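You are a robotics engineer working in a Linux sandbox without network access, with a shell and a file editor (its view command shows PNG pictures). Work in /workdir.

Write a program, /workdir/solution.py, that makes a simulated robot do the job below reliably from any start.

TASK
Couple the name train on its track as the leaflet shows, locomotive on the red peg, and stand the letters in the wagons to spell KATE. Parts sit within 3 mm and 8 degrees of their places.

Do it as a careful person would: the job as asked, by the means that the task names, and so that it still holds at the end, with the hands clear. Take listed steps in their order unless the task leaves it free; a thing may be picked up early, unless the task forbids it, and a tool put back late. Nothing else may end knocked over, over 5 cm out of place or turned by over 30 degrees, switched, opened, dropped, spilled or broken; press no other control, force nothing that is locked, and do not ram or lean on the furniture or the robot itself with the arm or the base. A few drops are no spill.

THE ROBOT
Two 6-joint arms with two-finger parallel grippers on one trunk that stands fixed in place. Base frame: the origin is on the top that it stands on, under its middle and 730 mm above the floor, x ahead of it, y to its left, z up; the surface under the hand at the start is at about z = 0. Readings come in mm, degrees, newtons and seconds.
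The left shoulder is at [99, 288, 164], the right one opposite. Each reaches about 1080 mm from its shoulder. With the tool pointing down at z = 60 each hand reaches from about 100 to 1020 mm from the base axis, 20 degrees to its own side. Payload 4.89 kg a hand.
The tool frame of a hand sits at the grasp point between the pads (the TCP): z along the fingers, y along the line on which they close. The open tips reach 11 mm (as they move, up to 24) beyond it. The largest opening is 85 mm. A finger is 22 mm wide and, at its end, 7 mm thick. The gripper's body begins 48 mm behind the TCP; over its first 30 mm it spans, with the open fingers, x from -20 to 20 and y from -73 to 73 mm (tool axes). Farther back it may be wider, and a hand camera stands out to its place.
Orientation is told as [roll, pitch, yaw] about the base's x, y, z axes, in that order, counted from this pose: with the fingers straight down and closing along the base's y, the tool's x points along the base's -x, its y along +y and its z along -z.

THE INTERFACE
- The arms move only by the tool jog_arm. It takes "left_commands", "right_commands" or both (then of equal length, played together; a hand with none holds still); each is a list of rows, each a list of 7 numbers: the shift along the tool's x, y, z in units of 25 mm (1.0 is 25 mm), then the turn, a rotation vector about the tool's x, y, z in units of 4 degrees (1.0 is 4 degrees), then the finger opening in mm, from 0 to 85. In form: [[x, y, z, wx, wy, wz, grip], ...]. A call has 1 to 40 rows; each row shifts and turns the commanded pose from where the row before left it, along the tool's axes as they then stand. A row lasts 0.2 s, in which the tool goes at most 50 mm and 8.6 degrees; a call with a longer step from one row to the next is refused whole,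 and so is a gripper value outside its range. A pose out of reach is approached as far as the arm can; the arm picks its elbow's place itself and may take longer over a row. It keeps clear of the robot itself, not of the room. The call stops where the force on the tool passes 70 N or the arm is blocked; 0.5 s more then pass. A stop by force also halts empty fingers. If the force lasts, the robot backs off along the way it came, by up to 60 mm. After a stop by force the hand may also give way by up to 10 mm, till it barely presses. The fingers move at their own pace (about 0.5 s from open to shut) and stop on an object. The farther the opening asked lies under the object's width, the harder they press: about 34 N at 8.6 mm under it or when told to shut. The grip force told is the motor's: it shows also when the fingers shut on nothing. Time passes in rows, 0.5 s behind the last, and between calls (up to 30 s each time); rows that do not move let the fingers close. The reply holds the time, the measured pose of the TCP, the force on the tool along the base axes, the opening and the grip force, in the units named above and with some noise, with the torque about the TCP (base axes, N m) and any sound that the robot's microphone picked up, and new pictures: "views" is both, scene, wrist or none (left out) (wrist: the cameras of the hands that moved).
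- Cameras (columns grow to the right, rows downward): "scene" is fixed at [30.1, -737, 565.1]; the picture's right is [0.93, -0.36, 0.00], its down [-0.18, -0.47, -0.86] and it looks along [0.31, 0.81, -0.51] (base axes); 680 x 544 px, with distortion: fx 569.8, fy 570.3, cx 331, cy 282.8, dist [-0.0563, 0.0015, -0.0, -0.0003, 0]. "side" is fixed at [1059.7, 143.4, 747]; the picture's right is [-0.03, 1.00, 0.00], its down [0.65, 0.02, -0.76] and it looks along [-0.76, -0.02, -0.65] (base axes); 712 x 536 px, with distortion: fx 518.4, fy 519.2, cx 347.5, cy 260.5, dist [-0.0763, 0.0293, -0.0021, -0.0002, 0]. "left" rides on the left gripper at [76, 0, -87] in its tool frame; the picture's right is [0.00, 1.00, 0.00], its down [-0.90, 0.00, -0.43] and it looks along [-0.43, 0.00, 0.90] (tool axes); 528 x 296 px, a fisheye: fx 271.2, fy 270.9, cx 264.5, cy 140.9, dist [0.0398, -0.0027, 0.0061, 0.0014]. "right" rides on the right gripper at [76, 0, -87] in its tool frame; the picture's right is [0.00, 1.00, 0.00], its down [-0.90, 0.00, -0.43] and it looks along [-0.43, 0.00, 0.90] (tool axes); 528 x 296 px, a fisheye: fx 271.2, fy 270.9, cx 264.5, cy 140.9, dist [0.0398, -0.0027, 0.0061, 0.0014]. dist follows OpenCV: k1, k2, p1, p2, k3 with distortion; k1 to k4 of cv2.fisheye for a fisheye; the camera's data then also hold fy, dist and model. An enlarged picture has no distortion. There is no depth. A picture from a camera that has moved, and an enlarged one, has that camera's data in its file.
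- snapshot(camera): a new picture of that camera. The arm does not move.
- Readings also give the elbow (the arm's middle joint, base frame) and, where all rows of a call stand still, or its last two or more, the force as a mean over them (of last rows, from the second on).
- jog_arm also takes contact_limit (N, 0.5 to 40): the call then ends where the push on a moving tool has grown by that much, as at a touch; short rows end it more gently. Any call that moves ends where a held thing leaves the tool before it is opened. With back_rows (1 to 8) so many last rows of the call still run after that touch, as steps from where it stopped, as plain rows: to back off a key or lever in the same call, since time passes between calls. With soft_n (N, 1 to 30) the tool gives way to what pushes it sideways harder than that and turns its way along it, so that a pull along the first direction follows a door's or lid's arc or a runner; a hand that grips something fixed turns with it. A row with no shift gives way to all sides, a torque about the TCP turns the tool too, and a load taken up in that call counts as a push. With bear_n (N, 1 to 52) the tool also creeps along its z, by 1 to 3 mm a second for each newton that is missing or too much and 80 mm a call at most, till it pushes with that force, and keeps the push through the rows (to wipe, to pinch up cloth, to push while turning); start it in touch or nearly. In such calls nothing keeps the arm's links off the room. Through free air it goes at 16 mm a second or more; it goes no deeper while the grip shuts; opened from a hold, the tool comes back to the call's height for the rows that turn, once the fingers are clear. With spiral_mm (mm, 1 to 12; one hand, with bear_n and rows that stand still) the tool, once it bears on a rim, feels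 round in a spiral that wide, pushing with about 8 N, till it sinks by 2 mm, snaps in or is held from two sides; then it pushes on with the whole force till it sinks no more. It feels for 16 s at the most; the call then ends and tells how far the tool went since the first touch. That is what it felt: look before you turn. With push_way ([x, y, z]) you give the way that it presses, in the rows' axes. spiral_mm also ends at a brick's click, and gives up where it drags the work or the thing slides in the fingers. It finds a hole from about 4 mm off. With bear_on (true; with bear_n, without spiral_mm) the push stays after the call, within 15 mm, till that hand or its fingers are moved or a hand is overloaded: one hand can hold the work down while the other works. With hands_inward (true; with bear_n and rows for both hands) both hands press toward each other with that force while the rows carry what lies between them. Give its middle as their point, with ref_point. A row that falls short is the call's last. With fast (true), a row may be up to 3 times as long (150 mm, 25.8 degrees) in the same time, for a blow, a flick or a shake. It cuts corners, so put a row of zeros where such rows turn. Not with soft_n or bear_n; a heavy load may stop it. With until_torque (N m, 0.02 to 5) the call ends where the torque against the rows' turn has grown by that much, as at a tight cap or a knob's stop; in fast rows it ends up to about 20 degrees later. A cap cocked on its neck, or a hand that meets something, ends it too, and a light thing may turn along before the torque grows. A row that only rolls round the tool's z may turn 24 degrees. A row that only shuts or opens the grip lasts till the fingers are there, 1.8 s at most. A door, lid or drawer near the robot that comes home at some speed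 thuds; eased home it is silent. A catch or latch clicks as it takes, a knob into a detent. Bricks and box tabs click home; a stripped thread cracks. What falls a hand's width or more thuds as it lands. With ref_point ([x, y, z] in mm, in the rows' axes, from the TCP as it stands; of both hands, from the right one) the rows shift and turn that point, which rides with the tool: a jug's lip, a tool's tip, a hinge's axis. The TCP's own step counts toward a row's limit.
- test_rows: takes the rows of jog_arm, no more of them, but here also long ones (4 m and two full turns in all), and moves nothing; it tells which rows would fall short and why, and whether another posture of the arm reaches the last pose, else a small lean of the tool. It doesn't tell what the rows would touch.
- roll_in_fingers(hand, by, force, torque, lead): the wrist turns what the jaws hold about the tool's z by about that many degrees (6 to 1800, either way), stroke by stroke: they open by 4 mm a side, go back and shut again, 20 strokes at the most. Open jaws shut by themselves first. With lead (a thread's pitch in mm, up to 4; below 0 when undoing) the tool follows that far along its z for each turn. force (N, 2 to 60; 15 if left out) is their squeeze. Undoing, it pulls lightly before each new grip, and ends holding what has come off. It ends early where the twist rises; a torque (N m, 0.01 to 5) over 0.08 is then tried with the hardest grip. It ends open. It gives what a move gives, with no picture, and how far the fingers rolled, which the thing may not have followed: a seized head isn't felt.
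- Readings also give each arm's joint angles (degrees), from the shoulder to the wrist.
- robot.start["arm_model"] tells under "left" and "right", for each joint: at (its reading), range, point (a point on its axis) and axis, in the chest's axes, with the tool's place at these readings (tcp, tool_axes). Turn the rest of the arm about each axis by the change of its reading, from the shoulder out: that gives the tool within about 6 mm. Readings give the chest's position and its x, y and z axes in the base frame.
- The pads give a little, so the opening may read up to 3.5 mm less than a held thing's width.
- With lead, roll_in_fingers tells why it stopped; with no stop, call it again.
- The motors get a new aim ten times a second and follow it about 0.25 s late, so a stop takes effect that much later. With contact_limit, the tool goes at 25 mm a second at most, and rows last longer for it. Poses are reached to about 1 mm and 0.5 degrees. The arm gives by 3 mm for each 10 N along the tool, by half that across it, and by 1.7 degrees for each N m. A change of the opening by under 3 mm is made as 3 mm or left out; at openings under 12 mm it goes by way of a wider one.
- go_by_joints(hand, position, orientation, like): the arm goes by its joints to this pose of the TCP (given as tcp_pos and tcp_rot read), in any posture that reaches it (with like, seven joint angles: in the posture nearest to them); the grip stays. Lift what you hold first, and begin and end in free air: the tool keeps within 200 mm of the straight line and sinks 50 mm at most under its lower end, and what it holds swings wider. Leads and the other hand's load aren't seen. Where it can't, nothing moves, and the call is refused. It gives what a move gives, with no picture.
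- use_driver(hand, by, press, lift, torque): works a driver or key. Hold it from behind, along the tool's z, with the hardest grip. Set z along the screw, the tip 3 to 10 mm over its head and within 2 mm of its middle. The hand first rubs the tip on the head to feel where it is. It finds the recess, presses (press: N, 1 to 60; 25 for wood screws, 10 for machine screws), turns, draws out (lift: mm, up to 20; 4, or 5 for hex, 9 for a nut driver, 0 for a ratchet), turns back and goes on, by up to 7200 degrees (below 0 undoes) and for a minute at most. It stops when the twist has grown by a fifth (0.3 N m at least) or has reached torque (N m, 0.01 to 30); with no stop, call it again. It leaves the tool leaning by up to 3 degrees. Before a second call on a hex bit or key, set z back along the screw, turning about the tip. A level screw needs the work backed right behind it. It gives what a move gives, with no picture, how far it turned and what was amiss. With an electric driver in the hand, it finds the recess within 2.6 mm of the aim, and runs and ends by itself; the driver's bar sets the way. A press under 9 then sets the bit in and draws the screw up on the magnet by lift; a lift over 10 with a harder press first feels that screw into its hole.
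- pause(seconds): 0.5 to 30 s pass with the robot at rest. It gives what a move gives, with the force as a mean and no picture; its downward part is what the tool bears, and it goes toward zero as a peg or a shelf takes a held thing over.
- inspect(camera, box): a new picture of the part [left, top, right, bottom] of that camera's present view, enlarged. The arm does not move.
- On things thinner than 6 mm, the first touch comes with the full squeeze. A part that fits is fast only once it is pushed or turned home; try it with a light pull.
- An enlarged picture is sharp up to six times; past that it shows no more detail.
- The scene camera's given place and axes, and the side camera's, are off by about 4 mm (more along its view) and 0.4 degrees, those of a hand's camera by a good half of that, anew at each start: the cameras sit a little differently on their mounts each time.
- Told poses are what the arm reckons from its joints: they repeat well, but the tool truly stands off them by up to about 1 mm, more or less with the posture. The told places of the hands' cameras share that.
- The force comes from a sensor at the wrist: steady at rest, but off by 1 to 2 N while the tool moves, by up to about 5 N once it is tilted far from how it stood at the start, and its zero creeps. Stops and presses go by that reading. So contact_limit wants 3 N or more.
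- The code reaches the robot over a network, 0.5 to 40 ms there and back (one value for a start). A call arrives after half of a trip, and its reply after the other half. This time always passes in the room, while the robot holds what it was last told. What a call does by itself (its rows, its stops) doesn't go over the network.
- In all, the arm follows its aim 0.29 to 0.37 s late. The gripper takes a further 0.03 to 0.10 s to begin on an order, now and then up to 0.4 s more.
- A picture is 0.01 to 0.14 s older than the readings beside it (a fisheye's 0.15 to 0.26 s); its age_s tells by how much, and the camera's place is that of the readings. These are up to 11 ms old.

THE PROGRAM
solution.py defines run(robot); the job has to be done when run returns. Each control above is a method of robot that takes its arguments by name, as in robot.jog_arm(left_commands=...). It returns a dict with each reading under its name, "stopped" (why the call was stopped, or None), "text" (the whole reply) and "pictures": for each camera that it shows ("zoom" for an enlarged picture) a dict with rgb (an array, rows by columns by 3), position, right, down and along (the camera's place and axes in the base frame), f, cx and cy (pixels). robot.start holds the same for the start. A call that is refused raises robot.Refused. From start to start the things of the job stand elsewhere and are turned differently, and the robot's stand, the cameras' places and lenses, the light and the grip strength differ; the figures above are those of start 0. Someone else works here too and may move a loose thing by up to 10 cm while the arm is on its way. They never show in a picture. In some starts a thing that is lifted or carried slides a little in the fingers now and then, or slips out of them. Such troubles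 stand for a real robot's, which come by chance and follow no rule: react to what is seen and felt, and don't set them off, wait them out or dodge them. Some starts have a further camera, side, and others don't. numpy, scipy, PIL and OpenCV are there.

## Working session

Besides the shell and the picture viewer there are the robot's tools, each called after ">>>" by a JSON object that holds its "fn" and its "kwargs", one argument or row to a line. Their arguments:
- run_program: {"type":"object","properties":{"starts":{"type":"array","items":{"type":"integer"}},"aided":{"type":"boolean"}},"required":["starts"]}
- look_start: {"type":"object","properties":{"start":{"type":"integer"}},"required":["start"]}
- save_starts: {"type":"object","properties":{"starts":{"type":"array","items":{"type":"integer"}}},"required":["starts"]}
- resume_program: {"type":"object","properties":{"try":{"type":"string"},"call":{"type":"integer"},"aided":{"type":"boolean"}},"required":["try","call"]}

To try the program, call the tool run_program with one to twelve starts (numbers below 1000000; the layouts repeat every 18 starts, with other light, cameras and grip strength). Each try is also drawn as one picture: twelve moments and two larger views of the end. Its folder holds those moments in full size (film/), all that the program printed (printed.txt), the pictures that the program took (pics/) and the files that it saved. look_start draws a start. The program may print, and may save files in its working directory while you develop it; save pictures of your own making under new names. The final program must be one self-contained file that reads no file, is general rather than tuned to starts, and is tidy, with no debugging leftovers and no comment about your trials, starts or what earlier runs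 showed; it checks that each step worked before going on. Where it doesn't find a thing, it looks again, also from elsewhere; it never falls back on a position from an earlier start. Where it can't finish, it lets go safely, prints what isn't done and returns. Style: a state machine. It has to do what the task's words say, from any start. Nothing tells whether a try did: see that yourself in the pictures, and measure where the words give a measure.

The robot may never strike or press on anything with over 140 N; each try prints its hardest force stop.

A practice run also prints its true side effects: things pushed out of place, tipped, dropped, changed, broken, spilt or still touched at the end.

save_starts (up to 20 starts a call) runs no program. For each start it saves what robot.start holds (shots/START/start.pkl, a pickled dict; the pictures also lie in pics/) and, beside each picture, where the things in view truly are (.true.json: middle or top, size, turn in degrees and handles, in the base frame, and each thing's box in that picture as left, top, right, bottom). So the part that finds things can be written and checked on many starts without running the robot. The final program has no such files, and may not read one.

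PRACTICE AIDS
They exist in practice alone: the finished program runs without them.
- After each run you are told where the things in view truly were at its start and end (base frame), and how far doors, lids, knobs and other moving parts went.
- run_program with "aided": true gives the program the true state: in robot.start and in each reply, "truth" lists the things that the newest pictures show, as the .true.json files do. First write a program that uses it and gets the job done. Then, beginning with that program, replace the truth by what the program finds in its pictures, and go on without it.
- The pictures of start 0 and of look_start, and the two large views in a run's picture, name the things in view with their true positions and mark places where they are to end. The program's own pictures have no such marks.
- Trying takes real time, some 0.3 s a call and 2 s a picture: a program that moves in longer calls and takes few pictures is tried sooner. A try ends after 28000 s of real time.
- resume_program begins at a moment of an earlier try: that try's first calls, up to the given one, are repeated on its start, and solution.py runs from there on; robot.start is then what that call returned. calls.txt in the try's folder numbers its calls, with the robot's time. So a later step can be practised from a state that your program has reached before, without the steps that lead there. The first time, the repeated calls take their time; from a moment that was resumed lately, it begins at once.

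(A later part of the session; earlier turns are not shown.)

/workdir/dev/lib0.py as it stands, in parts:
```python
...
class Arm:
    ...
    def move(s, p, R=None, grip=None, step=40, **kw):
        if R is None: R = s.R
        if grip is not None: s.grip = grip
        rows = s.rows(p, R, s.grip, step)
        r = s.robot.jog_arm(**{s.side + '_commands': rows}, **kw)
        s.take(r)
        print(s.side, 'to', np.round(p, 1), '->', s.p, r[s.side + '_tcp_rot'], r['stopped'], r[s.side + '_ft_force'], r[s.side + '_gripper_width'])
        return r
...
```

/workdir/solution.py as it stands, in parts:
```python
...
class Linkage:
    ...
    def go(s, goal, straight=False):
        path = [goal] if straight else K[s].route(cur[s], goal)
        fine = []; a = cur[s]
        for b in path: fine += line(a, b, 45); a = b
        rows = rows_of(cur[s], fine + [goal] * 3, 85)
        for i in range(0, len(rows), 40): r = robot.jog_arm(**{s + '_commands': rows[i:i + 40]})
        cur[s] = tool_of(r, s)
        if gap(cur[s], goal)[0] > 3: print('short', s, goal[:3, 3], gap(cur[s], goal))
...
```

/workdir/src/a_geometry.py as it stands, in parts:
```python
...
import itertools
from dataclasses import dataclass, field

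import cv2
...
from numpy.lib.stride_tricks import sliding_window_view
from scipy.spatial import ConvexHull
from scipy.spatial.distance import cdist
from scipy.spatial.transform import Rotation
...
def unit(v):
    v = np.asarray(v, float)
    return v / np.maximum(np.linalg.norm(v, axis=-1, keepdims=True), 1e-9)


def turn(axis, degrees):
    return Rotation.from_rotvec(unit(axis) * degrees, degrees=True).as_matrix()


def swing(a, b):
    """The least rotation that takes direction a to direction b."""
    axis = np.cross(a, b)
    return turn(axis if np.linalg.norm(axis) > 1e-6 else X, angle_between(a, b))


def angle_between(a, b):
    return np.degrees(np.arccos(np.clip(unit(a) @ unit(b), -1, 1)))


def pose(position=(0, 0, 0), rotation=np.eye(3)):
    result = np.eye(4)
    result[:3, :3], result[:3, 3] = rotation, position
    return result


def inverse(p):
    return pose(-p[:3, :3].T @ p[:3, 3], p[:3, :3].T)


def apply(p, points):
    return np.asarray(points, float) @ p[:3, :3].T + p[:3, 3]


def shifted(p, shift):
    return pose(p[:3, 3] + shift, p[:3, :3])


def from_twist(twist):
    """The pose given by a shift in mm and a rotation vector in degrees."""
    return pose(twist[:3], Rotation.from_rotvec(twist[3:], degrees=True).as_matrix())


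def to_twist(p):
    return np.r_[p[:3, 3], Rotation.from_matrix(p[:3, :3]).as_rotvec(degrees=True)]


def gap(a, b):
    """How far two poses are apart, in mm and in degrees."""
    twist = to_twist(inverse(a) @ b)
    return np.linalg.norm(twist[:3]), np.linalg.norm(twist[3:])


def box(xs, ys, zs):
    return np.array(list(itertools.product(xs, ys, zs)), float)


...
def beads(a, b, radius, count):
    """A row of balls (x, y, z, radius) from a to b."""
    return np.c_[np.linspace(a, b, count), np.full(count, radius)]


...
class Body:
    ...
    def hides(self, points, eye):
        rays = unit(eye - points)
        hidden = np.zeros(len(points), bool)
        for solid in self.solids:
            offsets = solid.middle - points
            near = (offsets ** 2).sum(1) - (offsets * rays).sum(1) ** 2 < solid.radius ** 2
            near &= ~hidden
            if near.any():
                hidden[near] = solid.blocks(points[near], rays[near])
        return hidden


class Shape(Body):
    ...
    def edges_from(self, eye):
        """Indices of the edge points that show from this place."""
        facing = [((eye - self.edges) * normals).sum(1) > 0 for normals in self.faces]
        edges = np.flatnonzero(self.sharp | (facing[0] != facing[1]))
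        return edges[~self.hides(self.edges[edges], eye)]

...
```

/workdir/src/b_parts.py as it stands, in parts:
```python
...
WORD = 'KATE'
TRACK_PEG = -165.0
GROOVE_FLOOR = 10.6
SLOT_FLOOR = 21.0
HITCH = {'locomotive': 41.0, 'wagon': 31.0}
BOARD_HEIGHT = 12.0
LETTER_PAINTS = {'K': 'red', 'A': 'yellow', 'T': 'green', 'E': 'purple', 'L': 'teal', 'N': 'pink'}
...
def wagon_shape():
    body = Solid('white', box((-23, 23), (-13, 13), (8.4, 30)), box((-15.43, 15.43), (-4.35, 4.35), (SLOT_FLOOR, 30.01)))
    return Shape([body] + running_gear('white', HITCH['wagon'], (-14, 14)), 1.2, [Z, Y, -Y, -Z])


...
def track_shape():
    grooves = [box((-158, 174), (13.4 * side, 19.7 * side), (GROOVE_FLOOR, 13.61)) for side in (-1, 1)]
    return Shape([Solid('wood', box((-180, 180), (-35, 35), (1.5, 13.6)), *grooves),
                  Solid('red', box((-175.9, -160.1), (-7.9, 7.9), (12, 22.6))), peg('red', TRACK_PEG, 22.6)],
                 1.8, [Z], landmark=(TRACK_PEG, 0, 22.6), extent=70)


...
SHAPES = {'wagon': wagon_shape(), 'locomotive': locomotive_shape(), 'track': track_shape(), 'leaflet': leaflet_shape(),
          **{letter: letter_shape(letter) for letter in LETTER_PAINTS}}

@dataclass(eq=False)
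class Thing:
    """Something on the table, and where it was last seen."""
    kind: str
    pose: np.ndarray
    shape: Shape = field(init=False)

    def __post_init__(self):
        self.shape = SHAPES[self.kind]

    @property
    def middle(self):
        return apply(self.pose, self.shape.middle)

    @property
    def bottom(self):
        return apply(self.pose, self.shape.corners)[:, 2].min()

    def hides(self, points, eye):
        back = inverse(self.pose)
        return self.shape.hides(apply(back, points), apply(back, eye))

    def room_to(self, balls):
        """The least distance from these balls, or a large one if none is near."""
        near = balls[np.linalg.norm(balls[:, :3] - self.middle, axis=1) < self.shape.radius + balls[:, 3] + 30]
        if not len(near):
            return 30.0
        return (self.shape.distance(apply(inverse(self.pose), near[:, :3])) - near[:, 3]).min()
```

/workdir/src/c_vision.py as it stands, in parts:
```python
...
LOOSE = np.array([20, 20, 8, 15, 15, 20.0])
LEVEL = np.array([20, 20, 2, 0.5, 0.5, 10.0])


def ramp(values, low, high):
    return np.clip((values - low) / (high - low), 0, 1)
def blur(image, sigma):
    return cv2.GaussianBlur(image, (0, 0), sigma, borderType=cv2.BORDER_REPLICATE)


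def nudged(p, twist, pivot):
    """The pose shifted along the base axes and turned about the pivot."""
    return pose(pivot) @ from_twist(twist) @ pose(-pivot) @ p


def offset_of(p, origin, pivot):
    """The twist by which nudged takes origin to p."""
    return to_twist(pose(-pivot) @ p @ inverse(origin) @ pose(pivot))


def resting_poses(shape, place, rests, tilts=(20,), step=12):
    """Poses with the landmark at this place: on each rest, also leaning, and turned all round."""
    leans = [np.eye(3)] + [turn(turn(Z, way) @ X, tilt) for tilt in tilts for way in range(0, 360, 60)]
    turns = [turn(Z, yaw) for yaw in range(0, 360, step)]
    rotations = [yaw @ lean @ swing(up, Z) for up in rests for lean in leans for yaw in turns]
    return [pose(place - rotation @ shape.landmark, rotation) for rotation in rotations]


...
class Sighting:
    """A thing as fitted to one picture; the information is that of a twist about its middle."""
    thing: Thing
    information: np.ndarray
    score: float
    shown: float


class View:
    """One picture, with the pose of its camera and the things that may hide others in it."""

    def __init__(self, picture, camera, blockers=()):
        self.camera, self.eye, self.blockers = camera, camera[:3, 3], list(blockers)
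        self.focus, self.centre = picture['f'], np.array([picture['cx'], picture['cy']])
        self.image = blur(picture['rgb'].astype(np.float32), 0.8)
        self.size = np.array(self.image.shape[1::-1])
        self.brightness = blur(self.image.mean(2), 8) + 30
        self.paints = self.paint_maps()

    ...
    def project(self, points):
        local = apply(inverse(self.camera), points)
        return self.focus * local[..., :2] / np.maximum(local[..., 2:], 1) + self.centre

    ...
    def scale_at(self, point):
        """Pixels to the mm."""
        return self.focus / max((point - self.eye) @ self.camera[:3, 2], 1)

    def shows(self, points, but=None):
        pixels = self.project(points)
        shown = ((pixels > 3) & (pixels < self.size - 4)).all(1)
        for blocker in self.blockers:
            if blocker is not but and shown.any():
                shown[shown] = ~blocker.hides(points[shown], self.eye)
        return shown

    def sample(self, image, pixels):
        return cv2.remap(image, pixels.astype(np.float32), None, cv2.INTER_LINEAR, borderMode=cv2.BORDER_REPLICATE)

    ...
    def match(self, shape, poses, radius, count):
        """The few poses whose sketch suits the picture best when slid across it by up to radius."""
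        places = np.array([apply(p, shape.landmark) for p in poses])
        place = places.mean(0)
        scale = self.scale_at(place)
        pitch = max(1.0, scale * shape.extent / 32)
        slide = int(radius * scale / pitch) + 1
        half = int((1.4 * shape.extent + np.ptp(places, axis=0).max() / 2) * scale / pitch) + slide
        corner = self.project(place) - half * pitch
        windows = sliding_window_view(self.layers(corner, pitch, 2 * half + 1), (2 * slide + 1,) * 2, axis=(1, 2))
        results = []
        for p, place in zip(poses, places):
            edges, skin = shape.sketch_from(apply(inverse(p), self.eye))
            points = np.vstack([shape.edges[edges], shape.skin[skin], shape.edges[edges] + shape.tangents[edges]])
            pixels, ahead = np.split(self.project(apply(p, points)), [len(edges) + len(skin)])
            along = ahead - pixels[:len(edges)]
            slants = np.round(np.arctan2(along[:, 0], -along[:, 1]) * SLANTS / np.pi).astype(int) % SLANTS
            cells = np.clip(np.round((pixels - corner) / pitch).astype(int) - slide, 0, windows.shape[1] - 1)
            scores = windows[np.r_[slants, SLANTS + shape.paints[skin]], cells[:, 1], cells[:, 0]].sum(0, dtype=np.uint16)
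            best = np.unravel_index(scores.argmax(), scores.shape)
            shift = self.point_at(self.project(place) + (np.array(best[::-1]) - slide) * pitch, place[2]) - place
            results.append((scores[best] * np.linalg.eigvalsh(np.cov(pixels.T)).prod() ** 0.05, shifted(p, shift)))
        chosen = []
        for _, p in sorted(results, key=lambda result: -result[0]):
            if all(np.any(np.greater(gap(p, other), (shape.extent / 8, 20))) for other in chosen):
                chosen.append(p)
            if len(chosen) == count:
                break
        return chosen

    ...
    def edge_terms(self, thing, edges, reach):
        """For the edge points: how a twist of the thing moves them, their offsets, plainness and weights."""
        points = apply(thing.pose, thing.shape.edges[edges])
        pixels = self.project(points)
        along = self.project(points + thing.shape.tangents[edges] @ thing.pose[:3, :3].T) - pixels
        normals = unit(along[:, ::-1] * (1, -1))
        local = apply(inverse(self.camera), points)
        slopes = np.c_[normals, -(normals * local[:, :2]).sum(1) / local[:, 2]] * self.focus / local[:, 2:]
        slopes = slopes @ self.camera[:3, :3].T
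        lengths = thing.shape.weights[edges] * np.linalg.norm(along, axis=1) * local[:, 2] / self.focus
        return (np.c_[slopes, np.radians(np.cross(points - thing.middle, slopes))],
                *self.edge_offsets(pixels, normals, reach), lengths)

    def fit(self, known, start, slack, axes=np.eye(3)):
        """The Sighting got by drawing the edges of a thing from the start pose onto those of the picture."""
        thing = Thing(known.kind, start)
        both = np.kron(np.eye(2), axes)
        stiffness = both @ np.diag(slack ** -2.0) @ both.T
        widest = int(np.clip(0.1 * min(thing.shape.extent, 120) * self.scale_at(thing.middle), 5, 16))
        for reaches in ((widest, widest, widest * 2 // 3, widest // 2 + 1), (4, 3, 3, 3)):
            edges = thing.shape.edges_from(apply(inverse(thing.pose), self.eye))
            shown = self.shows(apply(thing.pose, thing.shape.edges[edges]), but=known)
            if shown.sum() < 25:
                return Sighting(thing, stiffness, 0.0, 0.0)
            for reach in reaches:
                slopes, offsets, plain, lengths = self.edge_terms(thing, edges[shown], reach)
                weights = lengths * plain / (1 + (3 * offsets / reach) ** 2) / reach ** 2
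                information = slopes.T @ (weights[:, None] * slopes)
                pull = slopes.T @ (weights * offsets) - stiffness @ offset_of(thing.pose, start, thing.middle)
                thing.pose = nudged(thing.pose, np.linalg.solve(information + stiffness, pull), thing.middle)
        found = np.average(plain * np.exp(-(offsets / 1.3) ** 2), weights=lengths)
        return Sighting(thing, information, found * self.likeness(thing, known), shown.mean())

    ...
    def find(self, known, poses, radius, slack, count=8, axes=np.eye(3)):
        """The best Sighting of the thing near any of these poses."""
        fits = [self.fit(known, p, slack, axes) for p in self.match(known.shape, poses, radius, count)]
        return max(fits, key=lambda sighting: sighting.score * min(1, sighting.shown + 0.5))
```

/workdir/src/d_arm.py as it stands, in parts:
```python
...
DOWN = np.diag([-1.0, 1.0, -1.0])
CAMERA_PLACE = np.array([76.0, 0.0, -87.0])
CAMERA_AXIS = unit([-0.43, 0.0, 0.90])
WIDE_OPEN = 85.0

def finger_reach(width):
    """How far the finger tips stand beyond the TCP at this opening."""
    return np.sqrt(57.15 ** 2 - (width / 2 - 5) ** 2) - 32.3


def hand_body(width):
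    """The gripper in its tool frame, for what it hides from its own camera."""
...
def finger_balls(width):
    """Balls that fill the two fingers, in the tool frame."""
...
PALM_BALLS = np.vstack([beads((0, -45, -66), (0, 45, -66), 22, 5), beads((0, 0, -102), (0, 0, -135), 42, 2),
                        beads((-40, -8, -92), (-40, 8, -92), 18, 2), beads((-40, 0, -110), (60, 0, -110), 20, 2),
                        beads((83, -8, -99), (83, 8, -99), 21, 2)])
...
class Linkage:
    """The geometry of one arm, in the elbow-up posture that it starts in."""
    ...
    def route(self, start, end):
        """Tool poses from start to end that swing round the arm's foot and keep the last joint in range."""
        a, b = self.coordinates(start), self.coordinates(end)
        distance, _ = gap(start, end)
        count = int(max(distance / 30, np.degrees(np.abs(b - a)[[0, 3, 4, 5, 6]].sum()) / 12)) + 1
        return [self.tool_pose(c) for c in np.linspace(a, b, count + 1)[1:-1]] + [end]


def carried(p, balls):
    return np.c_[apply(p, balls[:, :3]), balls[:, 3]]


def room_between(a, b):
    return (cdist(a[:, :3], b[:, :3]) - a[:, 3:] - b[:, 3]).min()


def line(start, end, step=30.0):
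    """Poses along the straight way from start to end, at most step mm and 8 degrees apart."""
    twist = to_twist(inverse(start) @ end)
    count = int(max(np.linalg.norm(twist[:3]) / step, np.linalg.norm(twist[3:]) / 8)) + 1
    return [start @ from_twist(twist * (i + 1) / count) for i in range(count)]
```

```bash
cd /workdir && python3 - <<'EOF'
p='src/a_geometry.py'; s=open(p).read()
s=s.replace("""        rays = unit(eye - points)
        hidden = np.zeros(len(points), bool)
        for solid in self.solids:
            offsets = solid.middle - points
            near = (offsets ** 2).sum(1) - (offsets * rays).sum(1) ** 2 < solid.radius ** 2
            near &= ~hidden
            if near.any():
""","""        def passing(part):
            offsets = part.middle - points
            return (offsets ** 2).sum(1) - (offsets * rays).sum(1) ** 2 < part.radius ** 2

        rays = unit(eye - points)
        hidden = np.zeros(len(points), bool)
        for solid in self.solids if passing(self).any() else ():
            near = passing(solid) & ~hidden
            if near.any():
""")
s=s.replace("from dataclasses import dataclass, field\n","from dataclasses import dataclass\n")
s=s.replace("from scipy.spatial import ConvexHull\n","from scipy.optimize import least_squares\nfrom scipy.spatial import ConvexHull\n")
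s=s.replace("""def box(xs, ys, zs):""",'''def nudged(p, twist, pivot):
    """The pose shifted along the base axes and turned about the pivot."""
    return pose(pivot) @ from_twist(twist) @ pose(-pivot) @ p


def offset_of(p, origin, pivot):
    """The twist by which nudged takes origin to p."""
    return to_twist(pose(-pivot) @ p @ inverse(origin) @ pose(pivot))


def box(xs, ys, zs):''')
open(p,'w').write(s)

p='src/b_parts.py'; s=open(p).read()
s=s.replace("1.2, [Z, Y, -Y, -Z])","1.2, [Z, Y - 0.3 * Z, -Y - 0.3 * Z, -Z])").replace("extent=70","extent=110")
s=s[:s.index('@dataclass(eq=False)\nclass Thing')]+'''class Thing:
    """Something on the table: where it was last seen, and how well."""

    def __init__(self, kind, where, shape=None):
        self.kind, self.pose, self.shape = kind, where, shape or SHAPES[kind]
        self.merit = 0.0

    @property
    def middle(self):
        return apply(self.pose, self.shape.middle)

    @property
    def landmark(self):
        return apply(self.pose, self.shape.landmark)

    @property
    def corners(self):
        return apply(self.pose, self.shape.corners)

    @property
    def tilt(self):
        return angle_between(self.pose[:3, 2], Z)

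    def hides(self, points, eye):
        back = inverse(self.pose)
        return self.shape.hides(apply(back, points), apply(back, eye))

    def room_to(self, balls):
        """The least distance from these balls, or a large one if none is near."""
        near = balls[np.linalg.norm(balls[:, :3] - self.middle, axis=1) < self.shape.radius + balls[:, 3] + 60]
        if not len(near):
            return 60.0
        return (self.shape.distance(apply(inverse(self.pose), near[:, :3])) - near[:, 3]).min()
'''
open(p,'w').write(s)

p='src/c_vision.py'; s=open(p).read()
s=s[:s.index('def nudged')]+s[s.index('def resting_poses'):]
s=s.replace('''    """A thing as fitted to one picture; the information is that of a twist about its middle."""
    thing: Thing
    information: np.ndarray
    score: float
    shown: float
''','''    """A thing as fitted to one picture; the information is that of a twist about its landmark."""
    thing: Thing
    information: np.ndarray
    score: float
    shown: float

    @property
    def merit(self):
        """The score, made less where only a part of the thing shows."""
        return self.score * min(1.0, 0.25 + self.shown * (self.thing.shape.radius / self.thing.shape.extent) ** 2)
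''')
s=s.replace("points - thing.middle, slopes","points - thing.landmark, slopes").replace("self.scale_at(thing.middle), 5, 16","self.scale_at(thing.landmark), 5, 16")
s=s.replace("offset_of(thing.pose, start, thing.middle)","offset_of(thing.pose, start, thing.landmark)").replace("stiffness, pull), thing.middle)","stiffness, pull), thing.landmark)")
s=s.replace("key=lambda sighting: sighting.score * min(1, sighting.shown + 0.5))","key=lambda sighting: sighting.merit)")
s=s.replace("(shape.extent / 8, 20)","(shape.extent / 8, 700 / shape.radius)")
s=s.replace("LEVEL = np.array([20, 20, 2, 0.5, 0.5, 10.0])\n","LEVEL = np.array([20, 20, 2, 0.5, 0.5, 10.0])\nSETTLED = np.array([2, 2, 1, 0.3, 0.3, 1.0])\nGOOD_ENOUGH = 0.36\n")
s+='''
    def discover(self, kind):
        """Sightings of all things of this kind that show."""
        shape, sightings = SHAPES[kind], []
        for spot in self.spots(kind, shape.landmark[2] + (0 if kind == 'track' else BOARD_HEIGHT / 2)):
            if kind == 'track':
                sightings.append(self.find(Thing(kind, None), resting_poses(shape, spot, [Z], (), 2), 12, LEVEL, 5))
            else:
                sightings.append(self.find(Thing(kind, None), resting_poses(shape, spot, shape.rests), 25, LOOSE))
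        return [sighting for sighting in sightings if sighting.merit > GOOD_ENOUGH]

    def clutter(self, place, radius):
        """How strong the edges are round this place on the table; 1 where it does not show."""
        steps = np.arange(-radius, radius + 1, 1.5)
        points = place + box(steps, steps, (0,))
        if not self.shows(points[::37]).all():
            return 1.0
        patch = self.sample(self.image, self.project(points).reshape(len(steps), -1, 2)).mean(2)
        return np.percentile(np.hypot(*np.gradient(blur(np.log(patch + 10), 1.0))), 99)
'''
open(p,'w').write(s)

p='src/d_arm.py'; s=open(p).read()
s=s.replace("""CAMERA_PLACE = np.array([76.0, 0.0, -87.0])
CAMERA_AXIS = unit([-0.43, 0.0, 0.90])
""","")
s=s[:s.index('def line(')]+'''def line(start, end, step=35.0):
    """Poses along the straight way from start to end, at most step mm and 8 degrees apart."""
    twist = to_twist(inverse(start) @ end)
    count = int(max(np.linalg.norm(twist[:3]) / step, np.linalg.norm(twist[3:]) / 8)) + 1
    return [start @ from_twist(twist * (i + 1) / count) for i in range(count)]


def through(start, poses, step=35.0):
    return [p for a, b in zip([start, *poses], poses) for p in line(a, b, step)]


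def backed(tool, distance):
    return shifted(tool, -distance * tool[:3, 2])


class Mishap(Exception):
    """A step did not go as planned."""


class Hand:
    """One arm with its gripper and its camera; load is the thing it holds, at hold in the tool's frame."""

    def __init__(self, robot, side):
        self.robot, self.side = robot, side
        self.linkage = Linkage(robot.start, side)
        self.load = self.hold = None
        self.opening = WIDE_OPEN
        self.read(robot.start)
        self.aim = self.tool
        self.lens = robot.start['pictures'][side]
        axes = Rotation.from_matrix(np.array([self.lens[name] for name in ('right', 'down', 'along')]).T).as_matrix()
        self.mount = inverse(self.tool) @ pose(self.lens['position'], axes)
        sign = self.linkage.sign
        self.rest = pose((125, 150 * sign, 650), turn(Z, -50 * sign) @ DOWN)

    def read(self, reply):
        rotation = Rotation.from_euler('xyz', reply[self.side + '_tcp_rot'], degrees=True).as_matrix()
        self.tool = pose(reply[self.side + '_tcp_pos'], rotation @ DOWN)
        self.width = float(np.clip(reply[self.side + '_gripper_width'], 0, WIDE_OPEN))
        if self.load:
            self.load.pose = self.tool @ self.hold

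    def rows(self, path):
        twists = [to_twist(inverse(a) @ b) for a, b in zip([self.aim, *path], path)]
        return {self.side + '_commands': [[*map(float, twist / np.repeat([25, 4], 3)), float(self.opening)] for twist in twists]}

    def reaches(self, path):
        """Whether the robot says that it can follow this path."""
        try:
            reply = self.robot.test_rows(**self.rows([path[i] for i in np.unique(np.linspace(0, len(path) - 1, 40).astype(int))]))
        except self.robot.Refused:
            return False
        return 'fall short' not in reply['text']

    def follow(self, path, **options):
        """Moves the tool along the path and lets it settle; tells whether it got to the end."""
        path = [*path, path[-1], path[-1]]
        for first in range(0, len(path), 40):
            stretch = path[first:first + 40]
            reply = self.robot.jog_arm(**self.rows(stretch), **options)
            self.read(reply)
            distance, angle = gap(stretch[-1], self.tool)
            self.aim = self.tool if reply['stopped'] or distance > 0.9 or angle > 0.5 else stretch[-1]
            if reply['stopped'] or distance > 5 or angle > 3:
                return False
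        return True

    def feel_to(self, goal, step, force=8.0):
        """Goes straight to the goal unless it touches something; tells how far short it ended."""
        self.follow(line(self.aim, goal, step), contact_limit=force)
        return np.linalg.norm(self.tool[:3, 3] - goal[:3, 3])

    def grip(self, opening):
        self.opening = opening
        self.read(self.robot.jog_arm(**self.rows([self.aim])))

    def take(self, thing):
        self.load, self.hold = thing, inverse(self.tool) @ thing.pose

    def balls(self, tool):
        posture = self.linkage.posture(tool)
        balls = [carried(tool, np.vstack([finger_balls(self.width), PALM_BALLS]))]
        return np.vstack(balls + ([posture.root, posture.forearm, posture.wrist] if posture else []))

    def aiming_at(self, target, direction, distance, over):
        """The tool pose from which the camera looks this way at the target; over turns the hand about."""
        right = unit(np.cross(Z, direction)) * (1 if over else -1)
        camera = pose(target - distance * direction, np.c_[right, np.cross(direction, right), direction])
        return camera @ pose(rotation=turn(X, -9)) @ inverse(self.mount)

    def view(self, target, radius, blockers):
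        """An enlarged picture of what lies within this radius of the target."""
        local = apply(inverse(self.tool @ self.mount), target)
        size = np.array(self.lens['rgb'].shape[1::-1])
        half = int(np.clip(self.lens['f'] * np.arctan2(radius, np.linalg.norm(local)), 44, size[1] // 2))
        middle = (self.lens['cx'], self.lens['cy']) + self.lens['f'] * np.radians(angle_between(local, Z)) * unit(local[:2])
        middle = np.clip(middle.round(), half, size - half)
        reply = self.robot.inspect(camera=self.side, box=[int(v) for v in (*(middle - half), *(middle + half))])
        own = Thing('hand', self.tool, hand_body(self.width))
        return View(reply['pictures']['zoom'], self.tool @ self.mount, [own, *blockers])

    def calibrate(self, track, looks):
        """Corrects the camera's mount so that its (camera pose, Sighting) pairs of the track agree."""
        def misfits(values):
            twist, place = values[:6], nudged(track.pose, values[6:], track.landmark)
            rows = [twist / np.repeat([2.5, 0.3], 3), np.r_[place[2, 3] / 1.0, place[:2, 2] / 0.002]]
            for camera, sighting in looks:
                seen = camera @ from_twist(twist) @ inverse(camera) @ sighting.thing.pose
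                spread = np.linalg.inv(sighting.information + np.diag(LOOSE ** -2)) + np.diag(np.repeat([0.3, 0.08], 3) ** 2)
                rows.append(np.linalg.solve(np.linalg.cholesky(spread), offset_of(seen, place, track.landmark)))
            return np.concatenate(rows)

        values = least_squares(misfits, np.zeros(12), loss='soft_l1', f_scale=2.0).x
        self.mount = self.mount @ from_twist(values[:6])
        track.pose = nudged(track.pose, values[6:], track.landmark)


@dataclass(eq=False)
class Grasp:
    """A way to hold a part: the tool's pose in the part's frame, the width held, and how ill it is liked."""
    tool: np.ndarray
    width: float
    opening: float
    cost: float


def grasps_of(kind):
    """Grasps by the sides from above, and by the ends, at a slant, for a part that has to be turned."""
    def add(rotation, tip, width, cost):
        tool = pose(tip - finger_reach(width) * rotation[:, 2], rotation)
        grasps.extend(Grasp(tool, width, min(width + play, WIDE_OPEN), cost + extra) for play, extra in ((22, 0), (11, 1)))

    grasps = []
    width, x, z, pitches, liked = {'wagon': (26, 0, 20, (0, -15, 15, -28, 28), 0),
                                   'locomotive': (23.2, -7, 21.5, (0, -15, -28), 0)}.get(kind, (8, 0, 20, (0, -15, 15, -28, 28), 180))
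    for pitch, flip in itertools.product(pitches, (0, 180)):
        tip = np.array([x, 0, z + 9 * abs(np.sin(np.radians(pitch)))])
        add(turn(Y, pitch) @ turn(Z, flip) @ DOWN, tip, width, abs(pitch) / 12 + (flip != liked))
    ends = {'wagon': [(46, (0, 0, 20), -6.5, (45, 58)), (73.9, (-1, 0, 12), 5, (135, 145))],
            'locomotive': [(64.2, (-0.2, 0, 30), 2, (48, 38, 58)), (65.2, (0.3, 0, 36), 10, (135, 145))],
            'K': [(34, (0, 0, 43), -3, (45, 55))], 'A': [(21, (0, 0, 33), -3, (45, 55))],
            'T': [(34, (0, 0, 42), -3, (45, 55))], 'E': [(30, (0, 0, 42), -3, (45, 55))]}[kind]
    for width, centre, depth, rolls in ends:
        for (rank, roll), side, flip in itertools.product(enumerate(rolls), (-1, 1), (-90, 90)):
            rotation = turn(X, roll * side) @ turn(Z, flip) @ DOWN
            add(rotation, centre + depth * rotation[:, 2], width, 5 + rank / 2)
    return grasps


GRASPS = {kind: grasps_of(kind) for kind in (*HITCH, *WORD)}
'''
open(p,'w').write(s)
EOF
cat > src/e_cell.py <<'EOF'


# --------------------------------------------------------------------------------- workplace

TRAVEL_HEIGHT = 92.0
FIRST_VIEWS = [(x, y) for y, xs in ((0, (445, 215)), (210, (215, 445)), (420, (445, 215)), (-210, (445, 215)), (-420, (215, 445)))
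               for x in xs]
FURTHER_VIEWS = list(itertools.product((100, 330, 570), range(-525, 526, 210)))


class Workplace:
    """What is known of the table, and how the hands get about on it without touching anything."""

    def __init__(self, robot):
        self.hands = [Hand(robot, side) for side in ('left', 'right')]
        self.leaflet = self.track = None
        self.loose, self.train = [], {}
        self.overviews = []

    @property
    def fixtures(self):
        return [thing for thing in (self.leaflet, self.track, *self.train.values()) if thing]

    def other(self, hand):
        return self.hands[hand is self.hands[0]]

    def room(self, hand, tool, opening, handled=None, load=None):
        """How much more room than it needs the arm has at this pose, with the other arm at rest."""
        posture = hand.linkage.posture(tool)
        if posture is None:
            return -np.inf
        fingers, palm = carried(tool, finger_balls(opening)), carried(tool, PALM_BALLS)
        if load is not None:
            fingers = np.vstack([fingers, carried(tool, load)])
        gripper, arm = np.vstack([fingers, palm]), np.vstack([palm, posture.wrist, posture.forearm])
        rooms = [room_between(gripper, posture.root) - 22, room_between(posture.wrist, posture.root) - 30,
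                 room_between(np.vstack([fingers, arm]), self.other(hand).balls(self.other(hand).rest)) - 25,
                 room_between(gripper, posture.forearm), (arm[:, 2] - arm[:, 3]).min() - BOARD_HEIGHT - 10]
        for thing in self.fixtures + self.loose:
            margin = 15 if thing is self.leaflet else 0
            if thing is not hand.load:
                rooms.append(thing.room_to(arm) - margin - 6)
                if thing is not handled:
                    rooms.append(thing.room_to(fingers) - margin - 1)
        return min(rooms)

    def ways(self, hand, start, goal, opening, load=None, handled=None):
        """Clear paths that rise from start, cross above the parts and come down on the goal, the lowest first."""
        def raised(tool, height):
            balls = carried(tool, np.vstack([finger_balls(opening), PALM_BALLS, *([] if load is None else [load])]))
            return shifted(tool, max(0.0, height - (balls[:, 2] - balls[:, 3]).min()) * Z)

        if hand.linkage.posture(goal) is None:
            return
        least = [min(0.0, self.room(hand, tool, opening, handled) - 1) for tool in (start, goal)]
        for height in TRAVEL_HEIGHT + np.array([8, 50, 130, 220, 320]):
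            up, over = raised(start, height), raised(goal, height)
            rise, cross, sink = line(start, up), through(up, hand.linkage.route(up, over)), line(over, goal)
            if (all(raised(tool, TRAVEL_HEIGHT)[2, 3] == tool[2, 3] for tool in cross)
                    and all(self.room(hand, tool, opening, load=load) >= least[0] for tool in cross)
                    and all(self.room(hand, tool, opening, handled) >= limit for part, limit in zip((rise, sink), least) for tool in part)):
                yield rise + cross + sink

    def travel(self, hand, goal, handled=None):
        """Takes the hand to the goal; tells whether there was a way."""
        other = self.other(hand)
        if goal is not hand.rest:
            self.park(other)
        load = carried(hand.hold, load_balls(hand.load.shape)) if hand.load else None
        opening = hand.width if hand.load else max(hand.width, hand.opening)
        for path in self.ways(hand, hand.aim, goal, opening, load, handled):
            apart = min(room_between(hand.balls(tool), other.balls(other.tool)) for tool in path[2::2] + [goal])
            if apart > 10 and hand.reaches(path):
                if not hand.follow(path):
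                    raise Mishap('the arm was stopped on its way')
                return True
        return False

    def park(self, hand):
        if gap(hand.tool, hand.rest)[0] > 10 and not self.travel(hand, hand.rest):
            raise Mishap(f'the {hand.side} arm finds no way to its rest')

    def view(self, hand, target, radius):
        return hand.view(target, radius, self.fixtures + ([hand.load] if hand.load else []))

    def look(self, target, radius, distance, slant, bearings=range(0, 360, 30), hands=None):
        """Goes to see the target from one of these bearings; returns the hand and its View, or None."""
        def effort(hand):
            return np.linalg.norm(target - hand.linkage.foot) - 250 * (gap(hand.tool, hand.rest)[0] > 10)

        for hand in hands or sorted(self.hands, key=effort):
            directions = [turn(Z, bearing) @ turn(Y, slant) @ -Z for bearing in bearings]
            tools = [hand.aiming_at(target, direction, distance, over) for direction in directions for over in (False, True)]
            tools = [tool for tool in tools if self.room(hand, tool, WIDE_OPEN) > 12 and self.sees(hand, tool, target)]
            tools.sort(key=lambda tool: len(hand.linkage.route(hand.aim, tool)) + angle_between(tool[:3, 2], -Z) / 4)
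            for tool in tools[:5]:
                if self.travel(hand, tool):
                    if hand.opening < WIDE_OPEN and not hand.load:
                        hand.grip(WIDE_OPEN)
                    return hand, self.view(hand, target, radius)
        return None

    def sees(self, hand, tool, target):
        eye = (tool @ hand.mount)[:3, 3]
        sight = beads(eye, target, 10, 20)
        arms = np.vstack([hand.linkage.posture(tool).root, self.other(hand).balls(self.other(hand).rest)])
        return room_between(sight, arms) > 0 and not (self.leaflet and self.leaflet.room_to(sight) < 0)

    def overlook(self, place, bearings=range(0, 360, 30), slant=18):
        """Takes note of all that lies round this place on the table."""
        looked = self.look(np.r_[place, 20.0], 175, 450, slant, bearings)
        if looked:
            self.take_note(looked[1])
            self.overviews.append(looked[1])

    def take_note(self, view):
        """Brings the list of loose things up to date with a picture."""
        if not self.track:
            self.track = next((sighting.thing for sighting in view.discover('track') if sighting.merit > 0.5), None)
        kept = []
        for sighting in sorted((s for kind in (*HITCH, *LETTER_PAINTS) for s in view.discover(kind)), key=lambda s: -s.merit):
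            sighting.thing.merit = sighting.merit
            if not any(coincide(sighting.thing, thing) for thing in (*kept, *self.train.values())):
                kept.append(sighting.thing)
        self.loose = [thing for thing in self.loose if view.shows(thing.corners).mean() < 0.9]
        for thing in kept:
            rivals = [old for old in self.loose if coincide(old, thing) or old.kind == thing.kind != 'wagon']
            if all(old.merit < thing.merit for old in rivals):
                self.loose = [old for old in self.loose if old not in rivals] + [thing]

    def free_spots(self, near):
        """Places on the table that looked bare and have room round them, the best first."""
        spots = []
        for x, y in itertools.product(range(180, 560, 30), range(-420, 421, 30)):
            spot = np.array([x, y, BOARD_HEIGHT / 2])
            if all(thing.room_to(np.array([[x, y, 25, 20]])) > 45 for thing in self.fixtures + self.loose):
                clutter = min(view.clutter(spot, 55) for view in self.overviews)
                if clutter < 0.03:
                    spots.append((np.linalg.norm(spot - near) + 1e4 * clutter, spot))
        return [spot for _, spot in sorted(spots, key=lambda item: item[0])]


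def coincide(a, b):
    """Whether two sightings are so near that they cannot be two things."""
    return np.linalg.norm(a.middle - b.middle) < (30 if (a.kind in HITCH) == (b.kind in HITCH) else 12)


def load_balls(shape):
    return np.c_[shape.edges[::25], np.full(len(shape.edges[::25]), 2.0)]
EOF
cat > src/f_job.py <<'EOF'


# --------------------------------------------------------------------------------------- job

STEPS = ['locomotive'] + ['wagon'] * len(WORD) + list(WORD)
TRIES_PER_STEP = 10
IN_HAND = np.array([6, 0.5, 6, 3, 12, 1.5])


@dataclass
class Plan:
    """How a part is moved: to its place in the train, or first to the pose called stop."""
    hand: Hand
    grasp: Grasp
    stop: np.ndarray = None


class Job:
    """The state machine. Each state is a method that returns the next one."""

    def __init__(self, robot):
        self.place = Workplace(robot)
        self.step = self.part = self.plan = self.last_seen = self.reading = None
        self.tries = {}
        self.failed_grasps = []

    def run(self):
        state = self.begin
        while state:
            try:
                state = state()
            except Mishap as mishap:
                self.trouble = str(mishap)
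                state = self.recover

    # Getting to know the table

    def begin(self):
        for hand in self.place.hands:
            hand.follow(line(hand.aim, shifted(hand.aim, max(0.0, 400 - hand.aim[2, 3]) * Z)), contact_limit=None)
        for hand in self.place.hands:
            self.place.travel(hand, hand.rest)
        return self.find_leaflet

    def find_leaflet(self):
        best = None
        for y, slant in ((0, 40), (-120, 32), (120, 32)):
            looked = self.place.look(np.array([590.0, y, 110]), 330, 600, slant, (180, 165, 195))
            if looked:
                poses = [pose((x, y + aside, 0), turn(Z, yaw))
                         for x in range(400, 651, 30) for aside in range(-200, 201, 50) for yaw in range(-120, -55, 5)]
                sighting = looked[1].find(Thing('leaflet', None), poses, 30, LEVEL)
                if not best or sighting.merit > best.merit:
                    best = sighting
                if best.merit > 0.6:
                    break
        self.place.leaflet = best.thing if best and best.merit > 0.3 else None
        return self.survey

    def survey(self):
        for spot in FIRST_VIEWS:
            self.place.overlook(spot)
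        for spot in FURTHER_VIEWS:
            if not self.place.track:
                self.place.overlook(spot, slant=28)
        if not self.place.track:
            self.trouble = 'the track was not found'
            return self.give_up
        return self.calibrate

    def calibrate(self):
        """Has each hand look at the red peg from four sides, to learn how its camera sits."""
        track = self.place.track
        for hand in self.place.hands[::-1]:
            looks = []
            for bearing in (0, 90, 180, 270):
                looked = self.place.look(apply(track.pose, (TRACK_PEG + 25, 0, 14)), 70, 230, 24,
                                         (bearing - 20, bearing, bearing + 20), [hand])
                sighting = looked and looked[1].find(track, [track.pose], 10, LOOSE, 1)
                if sighting and sighting.score > 0.5:
                    looks.append((looked[1].camera, sighting))
            if looks:
                hand.calibrate(track, looks)
        return self.choose

    # Fetching a part

    def choose(self):
        """Takes up the first step that is not done, with the likeliest part for it."""
        self.step = next((step for step in range(len(STEPS)) if step not in self.place.train), None)
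        if self.step is None:
            return self.inspect
        self.tries[self.step] = self.tries.get(self.step, 0) + 1
        if self.tries[self.step] > TRIES_PER_STEP:
            return self.give_up
        parts = self.candidates()
        if not parts:
            return self.search
        self.part = min(parts, key=self.awkwardness)
        return self.examine

    def candidates(self):
        return [thing for thing in self.place.loose if thing.kind == STEPS[self.step]]

    def awkwardness(self, part):
        failures = sum(np.linalg.norm(middle - part.middle) < 15 for middle, _, _ in self.failed_grasps)
        return np.linalg.norm(part.middle - self.goal()[:3, 3]) + 300 * failures + 1500 * max(0, 0.55 - part.merit)

    def search(self):
        """Looks over the table again, beginning where the part was last seen."""
        near = self.goal()[:2, 3] if self.last_seen is None else self.last_seen[:2]
        spots = sorted(FIRST_VIEWS + FURTHER_VIEWS, key=lambda spot: np.linalg.norm(spot - near))
        bearings = 120 * self.tries[self.step] + np.arange(-60, 61, 30)
        for spot in [near, *spots]:
            self.place.overlook(spot, bearings, 22)
            if self.candidates():
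                break
        self.trouble = 'the part was not found'
        return self.choose

    def examine(self):
        """Looks at the part and its neighbours from near by; at a standing letter from before its face."""
        part, bearings = self.part, range(0, 360, 30)
        if part.kind in WORD and part.tilt < 45:
            face = np.degrees(np.arctan2(part.pose[1, 1], part.pose[0, 1]))
            bearings = [face + side + aside for side in (0, 180) for aside in (-40, -20, 20, 40)]
        self.last_seen = part.middle
        looked = self.place.look(part.middle, 105, 280, 36, bearings) or self.place.look(part.middle, 105, 330, 20)
        if looked:
            self.place.take_note(looked[1])
        found = [thing for thing in self.candidates() if np.linalg.norm(thing.middle - part.middle) < 25]
        if not found:
            self.trouble = 'the part is no longer where it was'
            return self.choose if self.candidates() else self.search
        self.part = part = found[0]
        if part.kind == WORD[0] and self.reading is None:
            self.reading = part.pose[:3, 0]
        elif part.kind in 'AT' and part.pose[:3, 0] @ self.reading < 0:
            part.pose = part.pose @ pose(rotation=turn(Z, 180))
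        return self.accept if self.is_home(part) else self.make_plan

    def goal(self, step=None):
        """Where the part of a step belongs: on the track behind the last peg, or in its wagon's slot."""
        step = self.step if step is None else step
        if STEPS[step] in WORD:
            return self.support(step).pose @ pose(SLOT_FLOOR * Z)
        hitches = [HITCH[kind] for kind in STEPS[:step + 1]]
        ring = np.array([TRACK_PEG + 2 * sum(hitches[:-1]), 0, GROOVE_FLOOR])
        if step:
            peg_at = apply(inverse(self.place.track.pose) @ self.support(step).pose, hitches[-2] * X)
            ring[:2] = np.clip(ring[0], peg_at[0] - 0.3, peg_at[0] + 0.3), peg_at[1] / 2
        return self.place.track.pose @ pose(ring + hitches[-1] * X)

    def support(self, step):
        """The part of the train that the part of this step is joined to."""
        return self.place.train[step - (len(WORD) if STEPS[step] in WORD else 1)] if step else self.place.track

    def is_home(self, part, step=None):
        distance, angle = gap(self.goal(step), part.pose)
        return distance < 2.0 and angle < 5

    def make_plan(self):
        """Finds a hand and a grasp that take the part to its place, else to where it can be taken anew."""
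        picks = self.picks(self.part)
        for stop, hand, grasp in itertools.chain(self.direct(picks), self.indirect(picks)):
            if self.can_do(hand, grasp, self.goal() if stop is None else stop):
                self.plan = Plan(hand, grasp, stop)
                return self.pick
        self.failed_grasps.append((self.part.middle, None, None))
        self.trouble = 'no hand finds a way to take the part'
        return self.choose

    def picks(self, part):
        """The hands and grasps that have room at the part, with what speaks against each."""
        picks = []
        for hand, grasp in itertools.product(self.place.hands, GRASPS[part.kind]):
            tool = part.pose @ grasp.tool
            room = self.room_at(hand, grasp, part, grasp.opening)
            if room >= 0:
                failures = sum(np.linalg.norm(middle - part.middle) < 15 and (by, way) == (hand, grasp)
                               for middle, by, way in self.failed_grasps)
                picks.append((grasp.cost + 3 * failures + max(0, 1 - room / 4) + self.strain(hand, tool), hand, grasp))
        return sorted(picks, key=lambda pick: pick[0])

    def room_at(self, hand, grasp, part, opening):
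        """The least room that the hand has in coming to the part and closing on it."""
        tool = part.pose @ grasp.tool
        tips = carried(tool, finger_balls(grasp.width))
        if angle_between(tool[:3, 2], -Z) > 64 or (tips[:, 2] - tips[:, 3]).min() < part.corners[:, 2].min() + 0.5:
            return -np.inf
        room = self.place.room(hand, tool, grasp.width, part)
        for back in (0, 25, 55):
            if room >= 0:
                room = min(room, self.place.room(hand, backed(tool, back), opening, part))
        return room

    @staticmethod
    def strain(hand, tool):
        return 6 * max(0, hand.linkage.posture(tool).stretch - 0.6) + max(0, angle_between(tool[:3, 2], -Z) - 25) / 20

    def fits(self, hand, grasp, where):
        """Whether the hand has room to put the part down at this pose and to let go."""
        placed = Thing(self.part.kind, where)
        loose, self.place.loose = self.place.loose, [thing for thing in self.place.loose if thing is not self.part]
        room = self.room_at(hand, grasp, placed, grasp.width + 10)
        self.place.loose = loose
        return room >= 0

    def direct(self, picks):
        goal = self.goal()
        picks = [(cost + self.strain(hand, goal @ grasp.tool), hand, grasp) for cost, hand, grasp in picks if self.fits(hand, grasp, goal)]
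        return [(None, hand, grasp) for _, hand, grasp in sorted(picks, key=lambda pick: pick[0])[:12]]

    def indirect(self, picks):
        """Stops on the table that bring the part nearer to upright, or within reach of the other hand."""
        part, shape = self.part, self.part.shape
        spots = self.place.free_spots((part.middle + self.goal()[:3, 3]) / 2)[:6]
        for up in shape.rests[:1 if part.tilt < 135 else 3]:
            level = swing(part.pose[:3, :3] @ up, Z) @ part.pose[:3, :3]
            for spot, yaw in itertools.product(spots, (0, 45, -45, 90, -90, 135, -135, 180)):
                rotation = turn(Z, yaw) @ level
                stop = pose(spot - rotation @ shape.middle, rotation)
                stop[2, 3] -= apply(stop, shape.corners)[:, 2].min()
                usable = [(stop, hand, grasp) for _, hand, grasp in picks[:10] if self.fits(hand, grasp, stop)]
                if usable and (up[2] < 0.9 or self.direct(self.picks(Thing(part.kind, stop)))):
                    yield from usable[:2]

    def can_do(self, hand, grasp, where):
        """Whether there are ways to the part and on from there, and the arm reaches all along them."""
        at_part, at_end = self.part.pose @ grasp.tool, where @ grasp.tool
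        above, load = backed(at_part, 55), carried(inverse(grasp.tool), load_balls(self.part.shape))
        there = next(self.place.ways(hand, hand.aim, above, grasp.opening, None, self.part), None)
        hand.load = self.part
        onward = there and next(self.place.ways(hand, at_part, at_end, grasp.width, load), None)
        hand.load = None
        if not onward:
            return False
        self.place.park(self.place.other(hand))
        return hand.reaches(there + line(above, at_part) + onward)

    def pick(self):
        """Looks once more from just above the part, takes it, and lifts it."""
        hand, grasp, part = self.plan.hand, self.plan.grasp, self.part
        self.failed_grasps.append((part.middle, hand, grasp))
        hand.opening = grasp.opening
        if not self.place.travel(hand, backed(part.pose @ grasp.tool, 55), part):
            raise Mishap('the hand finds no way to the part')
        view = self.place.view(hand, part.middle, 1.3 * part.shape.radius)
        sighting = view.find(part, [part.pose], 10, LOOSE / 4, 1)
        distance, angle = gap(sighting.thing.pose, part.pose)
        if sighting.merit < GOOD_ENOUGH or distance > 7 or angle > 7:
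            self.trouble = 'the part is no longer where it was'
            return self.choose
        part.pose = view.fit(part, part.pose, np.repeat([1.0, 0.6], 3) * max(1, distance / 2, angle / 2)).thing.pose
        tool = part.pose @ grasp.tool
        if hand.feel_to(backed(tool, 35), 5) > 2 or hand.feel_to(tool, 2.5) > 2.5:
            raise Mishap('the fingers met something on their way to the part')
        hand.grip(0.0)
        if abs(hand.width - grasp.width) > 4:
            raise Mishap('the fingers did not close on the part as meant')
        hand.take(part)
        hand.hold[1, 3] -= apply(hand.hold, grasp.tool[:3, 3])[1]
        self.place.loose.remove(part)
        if hand.feel_to(shifted(hand.aim, 14 * (part.pose[:3, 2] if part.tilt < 12 else Z)), 3, 15) > 5:
            raise Mishap('the part did not come free')
        return self.put_in_place if self.plan.stop is None else self.set_down

    # Putting it down

    def check_load(self):
        hand = self.plan.hand
        if abs(hand.width - self.plan.grasp.width) > 5:
            raise Mishap('the part has left the fingers')

    def sight_load(self, view):
        """Measures how the part sits in the fingers."""
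        hand, part = self.plan.hand, self.part
        self.check_load()
        axes = hand.tool[:3, :3]
        poses = [nudged(part.pose, np.r_[depth * axes[:, 2], pitch * axes[:, 1]], part.landmark)
                 for pitch in range(-30, 31, 6) for depth in (0, 6)]
        free = view.find(part, poses, 10, IN_HAND, 5, axes)
        firm = view.fit(part, part.pose, np.array([0.8, 0.3, 0.6, 0.6, 0.8, 0.5]), axes)
        best = free if free.score > firm.score + 0.03 else firm
        if best.score < GOOD_ENOUGH:
            raise Mishap('the part is not seen in the fingers')
        part.pose = best.thing.pose
        hand.take(part)

    def sight_train(self, view, step):
        """Measures the track and the part that the one of this step is joined to."""
        track, support = self.place.track, self.support(step)
        sighting = view.fit(track, track.pose, SETTLED * (1, 1, 1, 0.5, 0.5, 0.5))
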